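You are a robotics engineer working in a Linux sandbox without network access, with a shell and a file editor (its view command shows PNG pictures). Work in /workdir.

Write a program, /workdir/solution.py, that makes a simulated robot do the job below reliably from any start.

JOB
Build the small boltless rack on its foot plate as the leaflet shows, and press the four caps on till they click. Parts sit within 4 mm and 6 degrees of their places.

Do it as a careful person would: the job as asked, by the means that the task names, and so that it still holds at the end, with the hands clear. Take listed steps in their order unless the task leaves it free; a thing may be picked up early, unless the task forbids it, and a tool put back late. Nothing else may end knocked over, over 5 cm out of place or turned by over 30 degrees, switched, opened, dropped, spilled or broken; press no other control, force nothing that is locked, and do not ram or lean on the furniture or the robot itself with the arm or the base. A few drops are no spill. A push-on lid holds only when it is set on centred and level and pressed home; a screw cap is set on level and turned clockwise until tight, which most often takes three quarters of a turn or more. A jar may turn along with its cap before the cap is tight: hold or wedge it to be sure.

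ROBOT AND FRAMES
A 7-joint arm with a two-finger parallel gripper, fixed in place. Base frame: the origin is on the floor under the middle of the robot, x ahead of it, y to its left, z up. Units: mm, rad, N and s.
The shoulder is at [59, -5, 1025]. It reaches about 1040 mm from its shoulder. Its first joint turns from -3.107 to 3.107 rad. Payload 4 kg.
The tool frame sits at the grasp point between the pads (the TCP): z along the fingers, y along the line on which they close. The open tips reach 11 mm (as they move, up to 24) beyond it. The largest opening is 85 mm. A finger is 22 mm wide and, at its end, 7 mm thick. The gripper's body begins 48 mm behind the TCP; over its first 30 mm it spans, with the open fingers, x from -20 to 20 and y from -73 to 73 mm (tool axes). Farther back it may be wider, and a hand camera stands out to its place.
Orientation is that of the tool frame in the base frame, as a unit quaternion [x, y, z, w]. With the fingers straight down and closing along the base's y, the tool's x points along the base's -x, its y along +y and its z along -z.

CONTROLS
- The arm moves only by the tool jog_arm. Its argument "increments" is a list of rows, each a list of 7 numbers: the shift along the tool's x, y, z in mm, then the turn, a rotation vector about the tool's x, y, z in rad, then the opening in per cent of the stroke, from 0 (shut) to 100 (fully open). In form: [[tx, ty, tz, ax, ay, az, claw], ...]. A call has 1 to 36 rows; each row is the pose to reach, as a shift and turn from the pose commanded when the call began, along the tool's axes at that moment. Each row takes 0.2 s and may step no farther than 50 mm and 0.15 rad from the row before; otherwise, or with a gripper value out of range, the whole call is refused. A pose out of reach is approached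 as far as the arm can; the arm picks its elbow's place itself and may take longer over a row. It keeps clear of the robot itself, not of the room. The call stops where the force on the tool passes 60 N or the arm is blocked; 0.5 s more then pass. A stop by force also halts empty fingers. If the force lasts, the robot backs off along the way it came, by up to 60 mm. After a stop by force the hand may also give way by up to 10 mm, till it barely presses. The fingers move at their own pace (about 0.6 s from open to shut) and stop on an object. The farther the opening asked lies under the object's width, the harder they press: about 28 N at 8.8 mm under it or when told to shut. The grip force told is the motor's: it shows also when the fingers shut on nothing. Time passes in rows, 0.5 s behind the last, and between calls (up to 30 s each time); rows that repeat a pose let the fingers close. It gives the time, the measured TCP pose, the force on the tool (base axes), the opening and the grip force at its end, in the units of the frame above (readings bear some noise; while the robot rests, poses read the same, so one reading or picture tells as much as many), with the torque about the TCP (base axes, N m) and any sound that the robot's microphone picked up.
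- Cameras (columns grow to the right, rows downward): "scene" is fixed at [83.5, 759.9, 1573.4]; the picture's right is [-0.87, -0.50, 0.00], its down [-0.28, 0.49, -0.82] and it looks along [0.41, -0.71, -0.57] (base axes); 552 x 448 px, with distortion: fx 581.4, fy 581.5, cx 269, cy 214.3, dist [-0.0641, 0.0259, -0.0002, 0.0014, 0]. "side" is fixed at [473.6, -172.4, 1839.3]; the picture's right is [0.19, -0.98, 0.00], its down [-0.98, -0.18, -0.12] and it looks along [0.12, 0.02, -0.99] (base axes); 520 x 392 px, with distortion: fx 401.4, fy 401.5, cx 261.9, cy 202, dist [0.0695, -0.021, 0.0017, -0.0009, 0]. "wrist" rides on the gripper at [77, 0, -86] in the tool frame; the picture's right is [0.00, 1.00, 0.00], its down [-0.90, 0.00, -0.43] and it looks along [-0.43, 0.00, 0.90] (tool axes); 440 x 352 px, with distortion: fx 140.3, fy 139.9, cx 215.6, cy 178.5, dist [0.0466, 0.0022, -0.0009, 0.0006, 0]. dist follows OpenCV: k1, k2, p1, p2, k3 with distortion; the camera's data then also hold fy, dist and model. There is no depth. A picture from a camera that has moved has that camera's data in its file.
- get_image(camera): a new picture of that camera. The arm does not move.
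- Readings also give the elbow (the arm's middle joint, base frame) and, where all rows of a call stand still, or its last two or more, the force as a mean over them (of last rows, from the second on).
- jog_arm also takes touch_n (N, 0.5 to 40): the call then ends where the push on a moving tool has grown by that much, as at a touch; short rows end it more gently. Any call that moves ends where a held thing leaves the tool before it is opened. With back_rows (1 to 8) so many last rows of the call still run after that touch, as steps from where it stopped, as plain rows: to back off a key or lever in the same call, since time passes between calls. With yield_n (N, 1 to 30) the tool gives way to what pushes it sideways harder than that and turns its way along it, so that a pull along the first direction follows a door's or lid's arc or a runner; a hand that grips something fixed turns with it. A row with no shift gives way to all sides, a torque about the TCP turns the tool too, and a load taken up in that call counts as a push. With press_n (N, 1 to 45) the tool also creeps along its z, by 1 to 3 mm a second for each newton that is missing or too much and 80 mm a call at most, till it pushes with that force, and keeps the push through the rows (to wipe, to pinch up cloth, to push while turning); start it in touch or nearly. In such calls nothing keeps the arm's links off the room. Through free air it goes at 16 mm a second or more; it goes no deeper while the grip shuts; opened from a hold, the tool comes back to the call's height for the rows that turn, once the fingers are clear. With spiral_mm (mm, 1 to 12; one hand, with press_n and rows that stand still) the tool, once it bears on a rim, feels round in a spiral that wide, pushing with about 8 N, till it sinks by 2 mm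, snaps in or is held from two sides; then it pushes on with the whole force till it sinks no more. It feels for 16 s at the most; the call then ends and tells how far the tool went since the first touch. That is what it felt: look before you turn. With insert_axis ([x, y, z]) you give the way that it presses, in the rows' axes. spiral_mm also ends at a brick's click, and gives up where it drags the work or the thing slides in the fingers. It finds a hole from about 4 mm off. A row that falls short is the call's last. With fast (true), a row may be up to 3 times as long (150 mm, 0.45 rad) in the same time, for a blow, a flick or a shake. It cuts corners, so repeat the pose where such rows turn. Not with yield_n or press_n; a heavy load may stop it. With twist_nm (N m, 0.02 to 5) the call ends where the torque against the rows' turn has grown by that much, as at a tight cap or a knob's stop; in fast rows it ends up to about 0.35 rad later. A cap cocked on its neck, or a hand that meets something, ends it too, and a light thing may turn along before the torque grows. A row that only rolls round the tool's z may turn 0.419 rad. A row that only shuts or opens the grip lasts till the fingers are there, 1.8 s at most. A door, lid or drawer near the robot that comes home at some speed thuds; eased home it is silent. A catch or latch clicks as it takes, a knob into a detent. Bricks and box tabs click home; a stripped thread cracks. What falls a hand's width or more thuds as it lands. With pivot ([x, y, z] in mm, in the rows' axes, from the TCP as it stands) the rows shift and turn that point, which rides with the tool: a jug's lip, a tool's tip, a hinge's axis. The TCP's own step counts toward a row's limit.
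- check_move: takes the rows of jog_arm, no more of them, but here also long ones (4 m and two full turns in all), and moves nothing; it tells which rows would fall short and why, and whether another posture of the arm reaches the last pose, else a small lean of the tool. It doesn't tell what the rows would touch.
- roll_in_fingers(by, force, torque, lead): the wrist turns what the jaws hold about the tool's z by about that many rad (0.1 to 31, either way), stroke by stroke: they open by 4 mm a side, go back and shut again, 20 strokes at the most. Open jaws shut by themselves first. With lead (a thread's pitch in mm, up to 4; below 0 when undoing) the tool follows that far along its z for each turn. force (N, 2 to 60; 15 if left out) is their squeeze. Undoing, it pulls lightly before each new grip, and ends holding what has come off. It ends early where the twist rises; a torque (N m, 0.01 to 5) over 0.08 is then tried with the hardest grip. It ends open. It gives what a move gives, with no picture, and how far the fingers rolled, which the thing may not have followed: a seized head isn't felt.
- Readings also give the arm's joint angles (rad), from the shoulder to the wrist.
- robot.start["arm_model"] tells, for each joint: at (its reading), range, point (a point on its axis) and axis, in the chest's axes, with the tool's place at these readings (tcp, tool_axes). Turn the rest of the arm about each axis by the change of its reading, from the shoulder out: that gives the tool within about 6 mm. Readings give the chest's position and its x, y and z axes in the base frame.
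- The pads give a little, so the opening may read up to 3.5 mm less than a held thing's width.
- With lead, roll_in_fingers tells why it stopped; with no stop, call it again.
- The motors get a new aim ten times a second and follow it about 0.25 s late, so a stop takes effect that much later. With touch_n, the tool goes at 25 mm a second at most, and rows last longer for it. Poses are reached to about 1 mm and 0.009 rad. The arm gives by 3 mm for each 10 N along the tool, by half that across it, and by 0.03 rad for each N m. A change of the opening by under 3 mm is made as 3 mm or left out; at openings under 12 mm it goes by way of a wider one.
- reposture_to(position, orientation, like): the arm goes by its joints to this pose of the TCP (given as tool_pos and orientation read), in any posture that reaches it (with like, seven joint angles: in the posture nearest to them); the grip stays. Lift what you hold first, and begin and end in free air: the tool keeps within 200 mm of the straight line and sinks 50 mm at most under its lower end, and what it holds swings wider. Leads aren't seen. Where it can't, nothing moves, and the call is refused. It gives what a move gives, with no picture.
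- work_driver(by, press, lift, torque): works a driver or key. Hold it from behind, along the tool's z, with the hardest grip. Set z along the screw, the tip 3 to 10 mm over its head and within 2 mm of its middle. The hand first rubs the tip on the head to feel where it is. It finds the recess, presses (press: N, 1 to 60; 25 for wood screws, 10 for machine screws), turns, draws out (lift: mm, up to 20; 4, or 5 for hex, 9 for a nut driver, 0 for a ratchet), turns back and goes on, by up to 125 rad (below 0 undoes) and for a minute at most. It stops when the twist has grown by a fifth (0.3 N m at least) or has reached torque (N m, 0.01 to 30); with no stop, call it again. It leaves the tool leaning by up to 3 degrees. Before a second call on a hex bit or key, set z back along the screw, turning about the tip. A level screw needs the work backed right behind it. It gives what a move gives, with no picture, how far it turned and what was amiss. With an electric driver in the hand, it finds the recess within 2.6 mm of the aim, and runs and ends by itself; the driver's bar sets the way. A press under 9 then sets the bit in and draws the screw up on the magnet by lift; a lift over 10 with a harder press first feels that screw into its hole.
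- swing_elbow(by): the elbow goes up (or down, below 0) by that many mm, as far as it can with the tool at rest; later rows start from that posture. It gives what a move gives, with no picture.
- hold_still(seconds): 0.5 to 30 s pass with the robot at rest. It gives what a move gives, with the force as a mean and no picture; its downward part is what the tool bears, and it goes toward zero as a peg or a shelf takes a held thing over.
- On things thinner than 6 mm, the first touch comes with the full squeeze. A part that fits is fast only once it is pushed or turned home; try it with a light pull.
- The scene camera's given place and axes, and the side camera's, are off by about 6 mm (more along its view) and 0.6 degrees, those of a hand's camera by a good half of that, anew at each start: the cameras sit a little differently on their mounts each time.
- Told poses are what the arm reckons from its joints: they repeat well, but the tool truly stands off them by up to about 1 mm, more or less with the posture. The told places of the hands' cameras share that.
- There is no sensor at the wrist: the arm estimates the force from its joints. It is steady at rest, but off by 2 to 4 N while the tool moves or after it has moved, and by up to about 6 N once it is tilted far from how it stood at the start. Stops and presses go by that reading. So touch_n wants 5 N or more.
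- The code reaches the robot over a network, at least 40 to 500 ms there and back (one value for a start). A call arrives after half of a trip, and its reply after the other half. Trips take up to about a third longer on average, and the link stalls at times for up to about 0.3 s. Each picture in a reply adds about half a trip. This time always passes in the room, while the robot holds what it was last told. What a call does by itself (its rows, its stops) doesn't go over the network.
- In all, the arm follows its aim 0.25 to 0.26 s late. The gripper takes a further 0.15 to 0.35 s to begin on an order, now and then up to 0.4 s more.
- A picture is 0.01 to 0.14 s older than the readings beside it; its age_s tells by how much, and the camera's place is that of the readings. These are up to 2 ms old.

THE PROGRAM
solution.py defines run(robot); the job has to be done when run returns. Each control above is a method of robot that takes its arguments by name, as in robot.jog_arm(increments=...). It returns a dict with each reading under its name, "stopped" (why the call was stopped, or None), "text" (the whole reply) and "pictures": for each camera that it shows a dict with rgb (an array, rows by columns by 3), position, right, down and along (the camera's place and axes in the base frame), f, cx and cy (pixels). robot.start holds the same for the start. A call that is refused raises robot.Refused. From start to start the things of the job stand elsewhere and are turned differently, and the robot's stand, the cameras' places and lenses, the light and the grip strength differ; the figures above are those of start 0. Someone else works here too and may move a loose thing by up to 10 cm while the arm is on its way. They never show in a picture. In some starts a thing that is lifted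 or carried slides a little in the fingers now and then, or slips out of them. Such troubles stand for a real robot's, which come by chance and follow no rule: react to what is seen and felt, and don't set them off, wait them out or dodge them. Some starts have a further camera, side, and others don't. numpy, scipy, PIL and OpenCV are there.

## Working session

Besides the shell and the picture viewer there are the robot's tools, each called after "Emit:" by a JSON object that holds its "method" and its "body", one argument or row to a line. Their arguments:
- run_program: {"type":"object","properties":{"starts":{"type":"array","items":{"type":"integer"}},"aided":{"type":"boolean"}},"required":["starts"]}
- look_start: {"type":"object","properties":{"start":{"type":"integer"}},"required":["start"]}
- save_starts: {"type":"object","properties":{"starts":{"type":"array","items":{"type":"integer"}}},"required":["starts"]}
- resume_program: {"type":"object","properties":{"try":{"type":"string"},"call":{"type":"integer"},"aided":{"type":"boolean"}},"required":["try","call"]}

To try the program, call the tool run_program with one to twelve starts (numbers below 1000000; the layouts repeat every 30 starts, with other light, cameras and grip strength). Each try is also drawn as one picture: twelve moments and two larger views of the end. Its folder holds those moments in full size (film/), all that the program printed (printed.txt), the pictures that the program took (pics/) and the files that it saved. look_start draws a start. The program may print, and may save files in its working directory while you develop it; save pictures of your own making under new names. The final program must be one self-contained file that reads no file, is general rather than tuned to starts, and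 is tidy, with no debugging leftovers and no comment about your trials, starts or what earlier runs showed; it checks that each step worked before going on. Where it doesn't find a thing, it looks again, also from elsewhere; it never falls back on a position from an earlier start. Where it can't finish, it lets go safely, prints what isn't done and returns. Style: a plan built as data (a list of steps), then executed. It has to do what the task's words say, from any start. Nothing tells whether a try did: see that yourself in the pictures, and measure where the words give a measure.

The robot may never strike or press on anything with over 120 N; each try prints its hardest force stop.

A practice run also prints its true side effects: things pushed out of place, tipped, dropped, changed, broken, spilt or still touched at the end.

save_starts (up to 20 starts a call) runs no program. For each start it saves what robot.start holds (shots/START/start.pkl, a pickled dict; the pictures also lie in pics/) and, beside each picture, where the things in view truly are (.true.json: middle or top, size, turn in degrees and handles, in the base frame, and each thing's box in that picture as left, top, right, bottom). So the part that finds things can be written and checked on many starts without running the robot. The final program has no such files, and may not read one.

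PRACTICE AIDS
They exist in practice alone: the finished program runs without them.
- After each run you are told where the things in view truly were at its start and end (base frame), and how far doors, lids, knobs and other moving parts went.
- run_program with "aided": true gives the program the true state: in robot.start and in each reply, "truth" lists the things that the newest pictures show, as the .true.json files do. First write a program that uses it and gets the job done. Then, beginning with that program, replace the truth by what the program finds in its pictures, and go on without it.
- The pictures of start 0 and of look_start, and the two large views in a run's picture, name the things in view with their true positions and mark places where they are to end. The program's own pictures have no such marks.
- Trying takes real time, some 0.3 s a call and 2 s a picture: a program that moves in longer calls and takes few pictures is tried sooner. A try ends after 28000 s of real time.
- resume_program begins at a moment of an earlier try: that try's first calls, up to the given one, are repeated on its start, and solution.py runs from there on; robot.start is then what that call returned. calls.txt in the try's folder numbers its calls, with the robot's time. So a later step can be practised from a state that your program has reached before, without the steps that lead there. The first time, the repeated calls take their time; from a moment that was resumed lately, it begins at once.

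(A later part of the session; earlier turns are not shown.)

View /workdir/runs/009_start2/film.png

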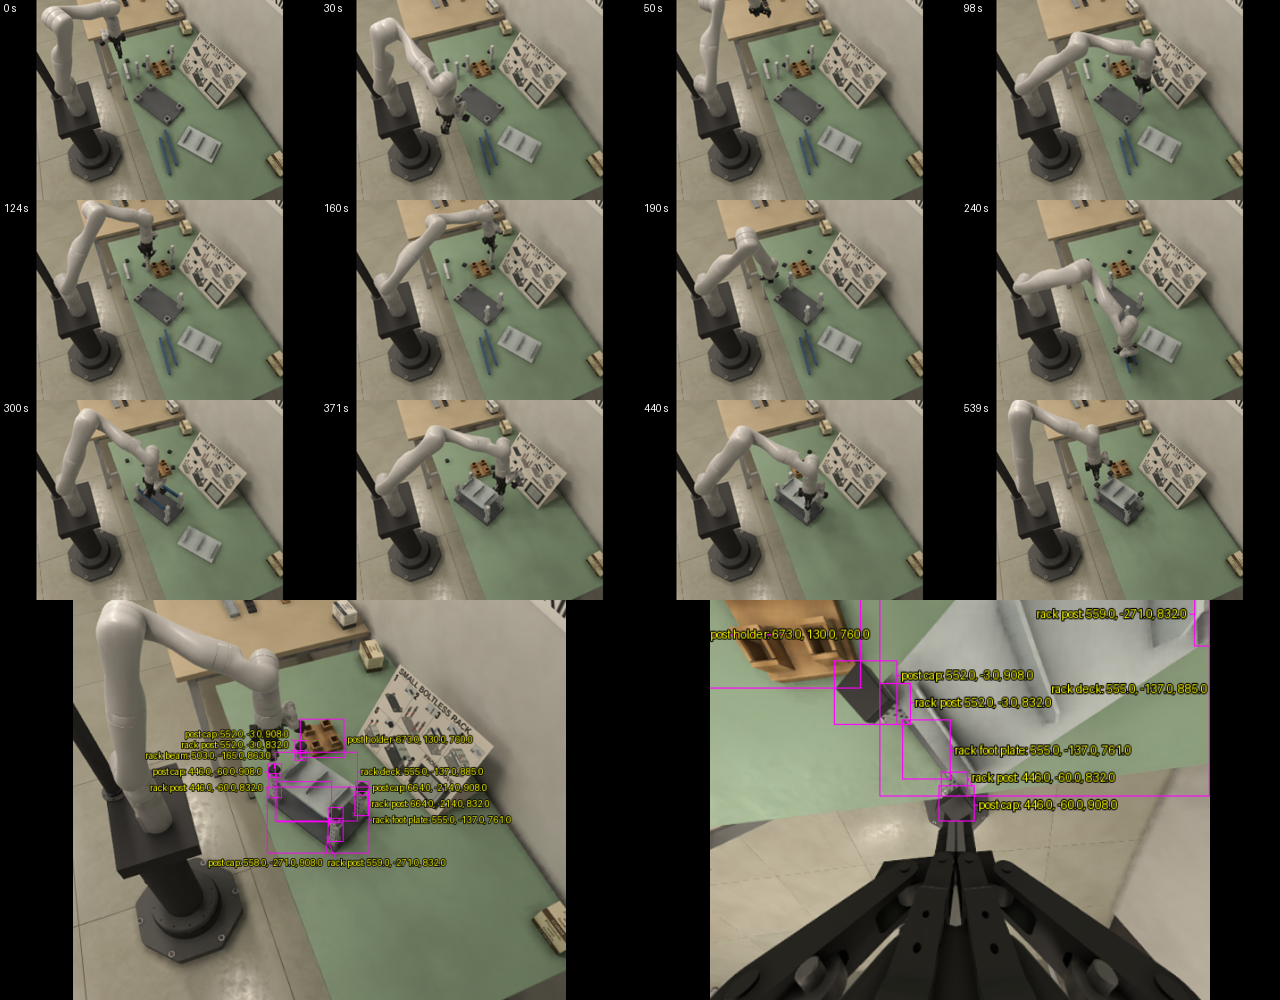

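```bash
cd /workdir && ls && wc -l src/*.py && cat src/a_geometry.py src/b_parts.py
```

```text
build.sh
debug_tail.py
dev.py
explib.py
k.py
log.txt
m0.png
m1.png
m2.png
m3.png
m4.png
mont.py
pics
resid.py
runs
shots
solution.py
src
start0
tdet.py
tplan.py
tr.py
v1.png
v2.png
view.py
view2.py
  123 src/a_geometry.py
  134 src/b_parts.py
  258 src/c_view.py
  242 src/d_find.py
  300 src/e_plan.py
   91 src/f_arm.py
  342 src/g_build.py
 1490 total
"""Builds the small boltless rack: four posts, two beams, the deck and four caps.

Every part is a union of boxes. The parts are found by fitting those boxes to the
camera pictures, grips and paths are chosen against the same boxes, and each step
of the plan is checked in new pictures. Units: mm, rad, N.
"""
import functools
import itertools
import math
from collections import namedtuple

import cv2
import numpy as np
from scipy import ndimage
from scipy.spatial.transform import Rotation

# ---------------------------------------------------------------- geometry

X, Y, Z = np.eye(3)


def turn(axis, angle=1.0):
    """Rotation matrix of the rotation vector axis * angle."""
    return cv2.Rodrigues(np.asarray(axis, float) * angle)[0]


def rotvec(R):
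    return Rotation.from_matrix(R).as_rotvec()


def pose(R=np.eye(3), t=(0, 0, 0)):
    T = np.eye(4)
    T[:3, :3], T[:3, 3] = R, t
    return T


def shift(t):
    return pose(t=t)


def inv(T):
    return pose(T[:3, :3].T, -T[:3, :3].T @ T[:3, 3])


def apply(T, points):
    return np.asarray(points, float) @ T[:3, :3].T + T[:3, 3]


def unit(v):
    return v / np.maximum(np.linalg.norm(v, axis=-1, keepdims=True), 1e-9)


def about(point, R):
    """The motion that turns things by R about a point."""
    return pose(R, point - R @ point)


def aligning(a, b):
    """The least rotation that takes direction a to direction b."""
    axis = np.cross(a, b)
    return turn(unit(axis), math.atan2(np.linalg.norm(axis), a @ b))


def wrap(angle):
    return (angle + np.pi) % (2 * np.pi) - np.pi


def gap(A, B):
    """Distance and angle between two poses."""
    return np.linalg.norm(A[:3, 3] - B[:3, 3]), np.linalg.norm(rotvec(A[:3, :3].T @ B[:3, :3]))


def spaced(low, high, step):
    return np.linspace(low, high, max(2, math.ceil((high - low) / step) + 1))


def centred(low, high, step):
    count = max(1, round((high - low) / step))
    return low + (np.arange(count) + 0.5) * (high - low) / count


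class Boxes:
    """Oriented boxes, for sight lines and distances."""

    def __init__(self, groups):
        """groups: pairs of a pose and an array of (low corner, high corner) in that frame."""
        groups = [(T, np.asarray(b, float)) for T, b in groups] or [(np.eye(4), np.zeros((0, 2, 3)))]
        self.R = np.concatenate([np.tile(T[:3, :3], (len(b), 1, 1)) for T, b in groups])
        self.centre = np.concatenate([apply(T, b.mean(1)) for T, b in groups])
        self.half = np.concatenate([(b[:, 1] - b[:, 0]) / 2 for T, b in groups])

    def hide(self, eye, points):
        """Which points lie behind a box as seen from the eye."""
        if not len(points) or not len(self.R):
            return np.zeros(len(points), bool)
        rays = (points - eye).astype(np.float32)
        origin = np.einsum('bij,bi->bj', self.R, eye - self.centre)
        near, far = 0.0, 1.0
        for k in range(3):
            rate = 1 / (rays @ self.R[:, :, k].T.astype(np.float32) + 1e-9)
            a = (-self.half[:, k] - origin[:, k]).astype(np.float32) * rate
            b = (self.half[:, k] - origin[:, k]).astype(np.float32) * rate
            near, far = np.maximum(near, np.minimum(a, b)), np.minimum(far, np.maximum(a, b))
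        return (near < far).any(1)

    def distance(self, points, limit=60.0):
        """Signed distance of each point to the nearest box, cut off at the limit."""
        flat = points.reshape(-1, 3).astype(np.float32)
        result = np.full(len(flat), limit, np.float32)
        if not len(flat):
            return result.reshape(points.shape[:-1])
        extent = np.einsum('bij,bj->bi', np.abs(self.R), self.half) + limit
        low, high = self.centre - extent, self.centre + extent
        x, y, z = flat.T.copy()
        for b in np.flatnonzero((low < flat.max(0)).all(1) & (high > flat.min(0)).all(1)):
            near = np.flatnonzero((z < high[b, 2]) & (x > low[b, 0]) & (x < high[b, 0])
                                  & (y > low[b, 1]) & (y < high[b, 1]))
            d = np.abs((flat[near] - self.centre[b]) @ self.R[b]) - self.half[b]
            d = np.linalg.norm(np.maximum(d, 0), axis=1) + np.minimum(d.max(1), 0)
            result[near] = np.minimum(result[near], d)
        return result.reshape(points.shape[:-1])


# ---------------------------------------------------------------- the parts

TABLE = 740.0
GREEN, WHITE, GREY, DARK, BLUE, WOOD = range(6)
SOCKET_X, SOCKET_Y, SOCKET_FLOOR, SOCKET_TOP = 120.0, 60.0, 12.0, 42.0
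POST_LENGTH, POCKET_TOP = 160.0, 114.0


def box(x, y, z):
    """A box from three ranges; a single number r stands for -r to r."""
    return np.array([r if np.ndim(r) else (-r, r) for r in (x, y, z)], float).T


def mirrored(b, axis):
    other = b[::-1].copy()
    other[:, axis] *= -1
    return [b, np.sort(other, axis=0)]


def sleeve(x, y, inner, outer, z):
    walls = mirrored(box((inner, outer), outer, z), 0) + mirrored(box(inner, (inner, outer), z), 1)
    return [wall + (x, y, 0) for wall in walls]


def skin(boxes, step):
    """Points on the faces of boxes, their edges included."""
    points = []
    for low, high in boxes:
        grid = np.stack(np.meshgrid(*[spaced(a, b, step) for a, b in zip(low, high)]), -1).reshape(-1, 3)
        points.append(grid[(np.isclose(grid, low) | np.isclose(grid, high)).any(1)])
    return np.concatenate(points)


class Shape:
    """A rigid thing made of coloured boxes, with sample points on its edges and faces."""

    def __init__(self, name, coloured, solid, step):
        self.name, self.colour = name, coloured[0][0]
        self.boxes = np.array([b for colour, boxes in coloured for b in boxes])
        self.solid = np.array(solid)
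        self.low, self.high = self.solid[:, 0].min(0), self.solid[:, 1].max(0)
        self.middle = (self.low + self.high) / 2
        self.corners = skin(self.solid, 1e3)
        self.points = skin(self.solid, 8)
        colours = [colour for colour, boxes in coloured for b in boxes]
        body = Boxes([(np.eye(4), self.boxes)])
        edges, faces = [], []
        for b, colour in zip(self.boxes, colours):
            pitch = step * (3 if (b[1] - b[0]).max() > 250 else 1)
            for i, j, k in ((0, 1, 2), (1, 2, 0), (2, 0, 1)):
                ei, ej, ek = np.eye(3)[[i, j, k]]
                for sj, sk in itertools.product((0, 1), repeat=2):
                    edges += [np.r_[s * ei + b[sj, j] * ej + b[sk, k] * ek, ei,
                                    (2 * sj - 1) * ej, (2 * sk - 1) * ek, colour] for s in centred(*b[:, i], pitch)]
                for sk in (0, 1):
                    faces += [np.r_[s * ei + r * ej + b[sk, k] * ek, (2 * sk - 1) * ek, colour]
                              for s in centred(*b[:, i], 2 * pitch) for r in centred(*b[:, j], 2 * pitch)]
        edges, faces = np.array(edges), np.array(faces)
        p, n1, n2 = edges[:, :3], edges[:, 6:9], edges[:, 9:12]
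        convex = np.all([body.distance(p + 0.2 * d) > 0 for d in (n1 + n2, n1 - n2, n2 - n1)], 0)
        self.edges = edges[convex]
        self.faces = faces[body.distance(faces[:, :3] + 0.2 * faces[:, 3:6]) > 0]


def make_shapes():
    sockets = [(i * SOCKET_X, j * SOCKET_Y) for i in (-1, 1) for j in (-1, 1)]
    slab, rise = box(145, 85, (0, SOCKET_FLOOR)), (SOCKET_FLOOR, SOCKET_TOP)
    walls = [wall for x, y in sockets for wall in sleeve(x, y, 11.1, 14.5, rise)]
    plate = Shape('foot plate', [(GREY, [slab]), (WHITE, walls)],
                  [slab] + [box(14.5, 14.5, rise) + (x, y, 0) for x, y in sockets], 4)

    shaft, pocket = box(10, 10, (0, POST_LENGTH)), (POCKET_TOP - 14, POCKET_TOP)
    loop = [box((16, 18), 10, pocket)] + mirrored(box((10, 16), (8, 10), pocket), 1)
    post = Shape('post', [(WHITE, [shaft] + [b for wall in loop for b in mirrored(wall, 0)])],
                 [shaft, box(18, 10, pocket)], 3)

    bar = [box(101, 6, (0, 24))] + mirrored(box((101, 109), 6, (14.4, 24)), 0) + \
        mirrored(box((105.8, 109), 6, (2, 14.4)), 0)
    beam = Shape('beam', [(BLUE, bar)], [box(109, 6, (0, 24))], 3)

    sheet = [box(108.5, 70.5, (8, 11))] + mirrored(box(95, (66.5, 69.5), (0, 8)), 1)
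    ribs = [box(1.5, 50, (11, 36)) + (x, 0, 0) for x in (-85.3, 0, 85.3)]
    deck = Shape('deck', [(WHITE, sheet + ribs)], sheet + ribs, 5)

    cap = Shape('cap', [(DARK, sleeve(0, 0, 11, 13.5, (0, 14)) + [box(13.5, 13.5, (14, 17))])],
                [box(13.5, 13.5, (0, 17))], 2.5)

    stand = [box(65, 60, (0, 16))]
    stand += [box(17.6, 17.6, (16, 40)) + (i * 40, j * 35, 0) for i in (-1, 1) for j in (-1, 1)]
    holder = Shape('post holder', [(WOOD, stand)], stand, 5)
    leaflet = Shape('leaflet', [(WHITE, [box(210, (0, 1), (0, 300))])], [box(212, (-3, 150), (-4, 302))], 5)
    return plate, post, beam, deck, cap, holder, leaflet


PLATE, POST, BEAM, DECK, CAP, HOLDER, LEAFLET = make_shapes()
LEAFLET_LEAN = 0.524
WANTED = {PLATE: 1, LEAFLET: 1, HOLDER: 1, DECK: 1, BEAM: 2, POST: 4, CAP: 4}


class Part:
    """A thing of the job and what is known of where it is."""

    def __init__(self, shape, T):
        self.shape, self.T = shape, T

    @property
    def centre(self):
        return apply(self.T, self.shape.middle)


# ---------------------------------------------------------------- the hand


def tip_reach(opening):
    """How far the finger tips stand beyond the tool point."""
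    return math.sqrt(57.5 ** 2 - (opening / 2 - 5.7) ** 2) - 33


def finger_boxes(opening):
    w, tip = opening / 2, tip_reach(opening)
    finger = [box(11, (w, w + 7.5), (tip - 38, tip)),
              box(8, (w + 5, w + 15), (tip - 45, tip - 19)),
              box(14, (w + 5, w + 32), (tip - 66, tip - 38))]
    return [b for piece in finger for b in mirrored(piece, 1)]


def body_boxes(opening):
    return [box(20, max(62, opening / 2 + 31), (-100, -46)), box(42, 44, (-170, -66)),
            box((-60, -36), 21, (-128, -78))]


CAMERA_BOXES = [box((62, 104), 15, (-135, -80)), box((40, 96), 48, (-170, -135))]
```

```bash
cd /workdir && cat src/c_view.py src/f_arm.py
```

```text
# ---------------------------------------------------------------- pictures

# How brightness, greenness and blueness rise from the background into a part of each colour.
CONTRAST = np.array([(0, 4, 0), (1, -4, 0), (-1, -4, 0), (-1.5, 0, 0), (-0.7, 0, 1.2), (0, 0, -1.2)])


def ramp(value, zero, one):
    return np.clip((value - zero) / (one - zero), 0, 1)


def sample(image, uv):
    """Bilinear samples of an image at an array of pixel positions."""
    flat = uv.reshape(-1, 2).astype(np.float32)
    count = len(flat)
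    grid = np.concatenate([flat, np.zeros((-count % 512 or 512, 2), np.float32)]).reshape(-1, 512, 2)
    values = cv2.remap(image, grid, None, cv2.INTER_LINEAR, borderMode=cv2.BORDER_REPLICATE)
    return values.reshape(grid.size // 2, -1)[:count].reshape(uv.shape[:-1] + image.shape[2:])


class Camera:
    """The hand camera's mounting error and the tint in which it sees the table."""

    def __init__(self, pictures):
        self.error = np.eye(4)
        logs = np.concatenate([np.log(cv2.blur(p['rgb'], (5, 5))[::3, ::3].reshape(-1, 3) + 4.0) for p in pictures])
        tints = logs - logs.mean(1, keepdims=True)
        tints = tints[(logs.mean(1) > 4.2) & (np.abs(tints[:, 2] - tints[:, 0]) < 0.35)]
        self.tint = np.median(tints[tints[:, 1] > np.percentile(tints[:, 1], 96) - 0.025], 0)


class View:
    """One picture of the hand camera, with maps of how well each pixel suits each colour."""

    def __init__(self, camera, picture, tool, opening):
        self.camera, self.tool, self.opening = camera, tool, opening
        self.hand = Boxes([(tool, np.array(finger_boxes(opening) + body_boxes(opening)) + [[-0.7], [0.7]])])
        u, _, v = np.linalg.svd(np.array([picture['right'], picture['down'], picture['along']], float).T)
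        self.told = pose(u @ v, picture['position'])
        self.focal = np.array([picture['f'], picture.get('fy', picture['f'])])
        self.middle = np.array([picture['cx'], picture['cy']])
        self.lens = np.array(picture.get('dist', np.zeros(5)), float)
        rgb = picture['rgb'].astype(np.float32)
        self.size = np.array(rgb.shape[1::-1])
        mix = np.array([[1 / 3, -0.5, -1], [1 / 3, 1, 0], [1 / 3, -0.5, 1]], np.float32)
        balanced = (rgb + 4) / np.exp(camera.tint).astype(np.float32)
        light, green, blue = np.moveaxis(np.log(cv2.GaussianBlur(balanced, (0, 0), 0.7)) @ mix, 2, 0)
        table = (np.abs(green) < 0.04) & (np.abs(blue) < 0.08) & (light > 4)
        level = np.median(light[table]) if table.sum() > 300 else 5.0
        light = light - level
        self.features = balanced @ mix / np.float32(np.exp(level))
        plain = ramp(np.abs(blue), 0.32, 0.2)
        neutral = plain * ramp(green, -0.05, -0.09)
        self.suits = np.stack([
            plain * ramp(green, -0.09, -0.05) * ramp(light, -0.95, -0.65),
            neutral * ramp(light, -0.55, -0.2) * ramp(blue, -0.17, -0.11),
            neutral * ramp(light, -1.2, -0.9) * ramp(light, 0.2, 0.0),
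            plain * np.maximum(ramp(light, -0.65, -0.9), neutral * ramp(light, -0.3, -0.6)),
            ramp(blue, 0.2, 0.36),
            ramp(blue, -0.3, -0.45),
            np.ones_like(light)], 2).astype(np.float32)
        self.clear = self.suits * self.unhidden()[..., None]

    def unhidden(self):
        """Mask of the pixels that the hand does not cover."""
        pixels = np.stack(np.meshgrid(*[np.arange(1.5, n, 4) for n in self.size]), -1)
        flat = cv2.undistortPoints((pixels.reshape(-1, 1, 2) - self.middle) / self.focal, np.eye(3), self.lens)[:, 0]
        covered = self.hand.hide(self.eye, apply(self.T, 400 * np.c_[flat, np.ones(len(flat))]))
        covered = cv2.dilate(covered.reshape(pixels.shape[:2]).astype(np.uint8), np.ones((3, 3)))
        return 1 - cv2.resize(covered, tuple(self.size), interpolation=cv2.INTER_NEAREST)

    @property
    def T(self):
        return self.told @ self.camera.error

    @property
    def eye(self):
        return self.T[:3, 3]

    def project(self, points):
        """Pixel positions of points, and which of them fall into the picture."""
        local = apply(inv(self.T), points)
        depth = np.maximum(local[..., 2], 1e-3)
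        x, y = local[..., 0] / depth, local[..., 1] / depth
        r2 = x * x + y * y
        ahead = (depth > 10) & (r2 < ((self.size / self.focal) ** 2).sum() / 3)
        r2 = np.minimum(r2, 9)
        k1, k2, p1, p2, k3 = self.lens
        radial = 1 + r2 * (k1 + r2 * (k2 + r2 * k3))
        uv = np.stack([x * radial + 2 * p1 * x * y + p2 * (r2 + 2 * x * x),
                       y * radial + 2 * p2 * x * y + p1 * (r2 + 2 * y * y)], -1) * self.focal + self.middle
        return uv, ahead & (uv > 3).all(-1) & (uv < self.size - 4).all(-1)

    def sees(self, points, blockers):
        """Which points are in the picture and hidden neither by the hand nor by the blockers."""
        seen = self.project(points)[1]
        for boxes in (self.hand, blockers):
            seen[seen] = ~boxes.hide(self.eye, points[seen])
        return seen


def visible_edges(view, shape, T, blockers):
    """The edge samples of a shape that show in a view.

    Returns the points and directions in the shape's frame, a direction along the brighter
    or only visible face, the colours, and which samples lie on the outline.
    """
    e = shape.edges
    sight = unit(apply(inv(T), view.eye) - e[:, :3])
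    n1, n2 = e[:, 6:9], e[:, 9:12]
    f1, f2 = (sight * n1).sum(1), (sight * n2).sum(1)
    outline = f1 * f2 < 0
    brighter = (n1 - n2) @ T[2, :3]
    crease = (np.minimum(f1, f2) > 0.25) & (np.abs(brighter) > 0.6)
    keep = outline | crease
    keep[keep] = view.sees(apply(T, (e[:, :3] + 0.25 * (n1 + n2))[keep]), blockers)
    first = np.where(outline, f1 > 0, brighter > 0)[:, None]
    inward = np.where(outline[:, None], -(n1 + n2), np.where(first, -n2, -n1))
    return e[keep, :3], e[keep, 3:6], inward[keep], e[keep, 12].astype(int), outline[keep]


def pad_edges(opening):
    """Edge samples of the finger pads in the tool frame, in the form of visible_edges."""
    w, tip = opening / 2, tip_reach(opening)
    rows = []
    for s in (-1, 1):
        rows += [((11, s * (w + y), tip - 37.7), Y, Z, False) for y in (2, 3, 4, 5, 6)]
        rows += [((11, s * (w + 1.3), tip - z), Z, s * Y, False) for z in range(8, 35, 3)]
        rows += [((-11, s * (w + 0.3), tip - z), Z, X, True) for z in range(6, 30, 3)]
        rows += [((x, s * (w + 0.3), tip), X, -Z, True) for x in range(-6, 7, 3)]
    points, along, inward, outline = (np.array(column) for column in zip(*rows))
    return points, along, inward, np.full(len(rows), DARK), outline


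def match_edges(view, T, edges, reach):
    """Looks across each edge sample for its edge in the picture, some `reach` pixels each way.

    Returns the points, their outward pixel normals, the offsets found and their weights.
    """
    points, along, inward, colours, outline = edges
    P = apply(T, points)
    uv = view.project(P)[0]
    tangent = view.project(apply(T, points + along))[0] - uv
    density = np.minimum(1, 1.5 * np.linalg.norm(tangent, axis=1))
    tangent = unit(tangent)
    normal = tangent[:, ::-1] * (1, -1)
    normal *= -np.sign(((view.project(apply(T, points + inward))[0] - uv) * normal).sum(1))[:, None]
    half = math.ceil(4 * reach) + 5
    offsets = np.arange(-half, half + 1) / 2
    line = uv[:, None] + offsets[:, None] * normal[:, None]
    profile = sum(sample(view.features, line + s * tangent[:, None]) for s in (-0.8, 0.8)) / 2
    contrast = np.where(outline[:, None], CONTRAST[colours], (1, 0, 0))
    rise = np.maximum((profile[:, :-2] - profile[:, 2:]) * contrast[:, None], 0)
    strength = np.linalg.norm(rise, axis=2)
    suits = sample(view.suits, line)[np.arange(len(uv)), :, colours]
    inside = np.maximum(suits[:, :-8], suits[:, 2:-6])
    before, middle, after = strength[:, 2:-4], strength[:, 3:-3], strength[:, 4:-2]
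    score = (middle >= before) * (middle > after) * ramp(middle, 0.03, 0.15) * (0.1 + 0.9 * inside)
    beyond = np.minimum(suits[:, 7:-1], suits[:, 8:])
    score *= 1 - 0.5 * beyond * outline[:, None]
    best = (score * (1 + middle) * np.exp(-0.5 * (offsets[4:-4] / reach) ** 2)).argmax(1)
    a, b, c, weight = (v[np.arange(len(uv)), best] for v in (before, middle, after, score))
    found = offsets[4:-4][best] + 0.25 * np.clip((a - c) / np.minimum(a - 2 * b + c, -1e-6), -1, 1)
    return P, normal, found, weight, density


def stiffness(T, move, twist, pivot=(0, 0, 0)):
    """Information matrix of a pose that is known to `move` mm and `twist` rad about a pivot, in the axes of T."""
    R = T[:3, :3].T
    lever = np.cross(np.eye(3), np.asarray(pivot, float)).T
    rows = np.block([[R, R @ lever], [np.zeros((3, 3)), R]]) / np.r_[move * np.ones(3), twist * np.ones(3)][:, None]
    return rows.T @ rows


RESTING = stiffness(np.eye(4), (30, 30, 0.15), (0.002, 0.002, 1))
UPRIGHT = stiffness(np.eye(4), (30, 30, 10), (0.01, 0.01, 1))
FREE = stiffness(np.eye(4), 20, 0.3)


def edge_terms(view, T, centre, edges, reach):
    """Offsets of edge samples, their weights, and their slopes for moves of the thing and of the camera."""
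    P, normal, found, weight, density = match_edges(view, T, edges, reach)
    local = apply(inv(view.T), P)
    slope = normal * view.focal / local[:, 2:]
    slope = np.c_[slope, -(slope * local[:, :2]).sum(1) / local[:, 2]]
    pull = slope @ view.T[:3, :3].T
    return found, weight * density, np.c_[pull, np.cross(P - centre, pull)], -np.c_[slope, np.cross(local, slope)]


def fit(priors, views, scenery, reaches=(3, 2, 1.5, 1, 0.7), calibrate=False):
    """Moves parts, and if asked the camera on its mount, till their edges meet those in the views.

    priors maps each part to the information matrix that ties it to its present pose;
    scenery lists the other things that may hide them.
    """
    if not views:
        return
    parts, camera = list(priors), views[0].camera
    ties = [priors[p] for p in parts] + [stiffness(np.eye(4), 3, 0.006)]
    moved, mount = np.zeros((len(ties), 6)), 6 * len(parts) + np.arange(6)
    moved[-1] = calibrate * np.r_[camera.error[:3, 3], rotvec(camera.error[:3, :3])]
    for stage, reach in enumerate(reaches):
        if stage % 2 == 0:
            blockers = Boxes([(p.T, p.shape.boxes) for p in dict.fromkeys(parts + list(scenery))])
            shown = [(i, view, visible_edges(view, part.shape, part.T, blockers))
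                     for i, part in enumerate(parts) for view in views]
        terms = []
        for i, view, edges in shown:
            if len(edges[0]) >= 6:
                found, weight, by_part, by_camera = edge_terms(view, parts[i].T, parts[i].centre, edges, reach)
                terms.append((found, weight, np.c_[by_part, calibrate * by_camera], np.r_[6 * i + np.arange(6), mount]))
        for view in views if calibrate else ():
            found, weight, _, by_camera = edge_terms(view, view.tool, 0, pad_edges(view.opening), reach + 1)
            terms.append((found, 8 * weight, by_camera, mount))
        step = np.zeros(moved.size)
        for _ in range(4):
            H, g = np.zeros((moved.size,) * 2), np.zeros(moved.size)
            for k, tie in enumerate(ties):
                H[6 * k:6 * k + 6, 6 * k:6 * k + 6] = tie
                g[6 * k:6 * k + 6] = -tie @ moved[k]
            for found, weight, J, columns in terms:
                w = weight / (1 + ((found - J @ step[columns]) / (0.6 * reach)) ** 2) ** 2 / reach ** 2
                H[np.ix_(columns, columns)] += J.T @ (J * w[:, None])
                g[columns] += J.T @ (found * w)
            step = np.linalg.solve(H, g)
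        step = step.reshape(-1, 6)
        moved += step
        for part, d in zip(parts, step):
            part.T = shift(d[:3]) @ about(part.centre, turn(d[3:])) @ part.T
        camera.error = camera.error @ pose(turn(step[-1, 3:]), step[-1, :3])


def agreement(part, views, scenery):
    """How well a part's pose explains the views.

    Returns the share of its outline found in place, the share of its faces that show
    in their colour, and how many outline samples could be judged.
    """
    blockers = Boxes([(p.T, p.shape.boxes) for p in dict.fromkeys([part] + list(scenery))])
    faces = part.shape.faces
    P, N = apply(part.T, faces[:, :3] + 0.3 * faces[:, 3:6]), faces[:, 3:6] @ part.T[:3, :3].T
    met = judged = coloured = area = 0.0
    for view in views:
        edges = visible_edges(view, part.shape, part.T, blockers)
        if len(edges[0]) >= 6:
            _, _, found, weight, density = match_edges(view, part.T, edges, 1.0)
            counted = density * edges[4]
            met += (counted * ramp(weight, 0.05, 0.4) * ramp(np.abs(found), 1.4, 0.6)).sum()
            judged += counted.sum()
        facing = (unit(view.eye - P) * N).sum(1)
        seen = facing > 0.1
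        seen[seen] = view.sees(P[seen], blockers)
        size = (facing * np.minimum(1, 1.5 * view.focal[0] / np.linalg.norm(view.eye - P, axis=1)) ** 2)[seen]
        suits = sample(view.suits, view.project(P[seen])[0])
        coloured += (size * suits[np.arange(len(size)), faces[seen, 6].astype(int)]).sum()
        area += size.sum()
    return met / max(judged, 1e-6), coloured / max(area, 1e-6), judged


# ---------------------------------------------------------------- the arm


class Trouble(Exception):
    """Something did not go as expected; the scene needs a new look."""


class Arm:
    """The robot's controls, in terms of tool poses in the base frame."""

    def __init__(self, robot):
        self.robot, self.claw = robot, 100.0
        self.note(robot.start)
        joints = np.array(robot.start['arm_model']['point']) + robot.start['chest position']
        self.shoulder = np.r_[joints[0, :2], joints[1, 2]]

    def note(self, reply):
        self.tool = pose(Rotation.from_quat(reply['orientation']).as_matrix(), reply['tool_pos'])
        self.opening, self.joints = reply['width'], np.array(reply['joint angles'])
        self.force = np.array(reply['wrist_force'])

    def jog(self, Ts, **options):
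        """One call through the poses. Returns the reply, whose 'stopped' tells of a touch."""
        steps = inv(self.tool) @ np.array(Ts)
        rows = np.c_[steps[:, :3, 3], rotvec(steps[:, :3, :3]), np.full(len(steps), self.claw)]
        try:
            reply = self.robot.jog_arm(increments=rows.tolist(), **options)
        except self.robot.Refused as refusal:
            raise Trouble(f'a move was refused: {refusal}') from None
        self.note(reply)
        if 'left the tool' in (reply['stopped'] or ''):
            raise Trouble('the part fell out of the fingers')
        if 'out of reach' in reply['text']:
            raise Trouble('a pose was out of reach')
        if reply['stopped'] and not options:
            raise Trouble(f'the arm was stopped: {reply["stopped"]}')
        return reply

    def follow(self, Ts):
        """Goes through poses in free air, in as many calls as it takes."""
        while len(Ts):
            turned = np.linalg.norm(rotvec((inv(self.tool) @ Ts)[:, :3, :3]), axis=1)
            count = min(36, max(1, np.argmax(np.r_[turned, 9] > 2.6)))
            self.jog(Ts[:count])
            Ts = Ts[count:]

    def line(self, T, step):
        distance, angle = gap(self.tool, T)
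        count = max(1, math.ceil(max(distance / step, angle / min(0.1, step / 100))))
        twist = rotvec(self.tool[:3, :3].T @ T[:3, :3])
        return np.array([pose(self.tool[:3, :3] @ turn(twist, s), (1 - s) * self.tool[:3, 3] + s * T[:3, 3])
                         for s in np.arange(1, count + 1) / count])

    def move(self, T, step=20):
        self.follow(self.line(T, step))

    def reach(self, T):
        """Moves to a near pose and takes up what the arm is left short by."""
        for _ in range(3):
            distance, angle = gap(self.tool, T)
            if distance < 0.3 and angle < 0.003:
                return
            self.move(T, 10)

    def feel(self, T, force=7, step=2.5):
        """Moves straight to a pose unless something is touched first; tells whether it was."""
        while True:
            path = self.line(T, step)
            if self.jog(path[:36], touch_n=force)['stopped']:
                return True
            if len(path) <= 36:
                return False

    def grip(self, opening):
        """Sets the fingers; zero squeezes."""
        self.claw = min(100.0, opening / 0.85)
        self.jog([self.tool] * 3)

    def reposture(self, T, joints):
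        """Goes to a pose by the joints, into the posture nearest to the given one."""
        try:
            self.note(self.robot.reposture_to(position=T[:3, 3].tolist(), like=joints.tolist(),
                                              orientation=Rotation.from_matrix(T[:3, :3]).as_quat().tolist()))
        except self.robot.Refused:
            return False
        return True

    def picture(self):
        return self.robot.get_image(camera='wrist')['pictures']['wrist'], self.tool, self.opening
```

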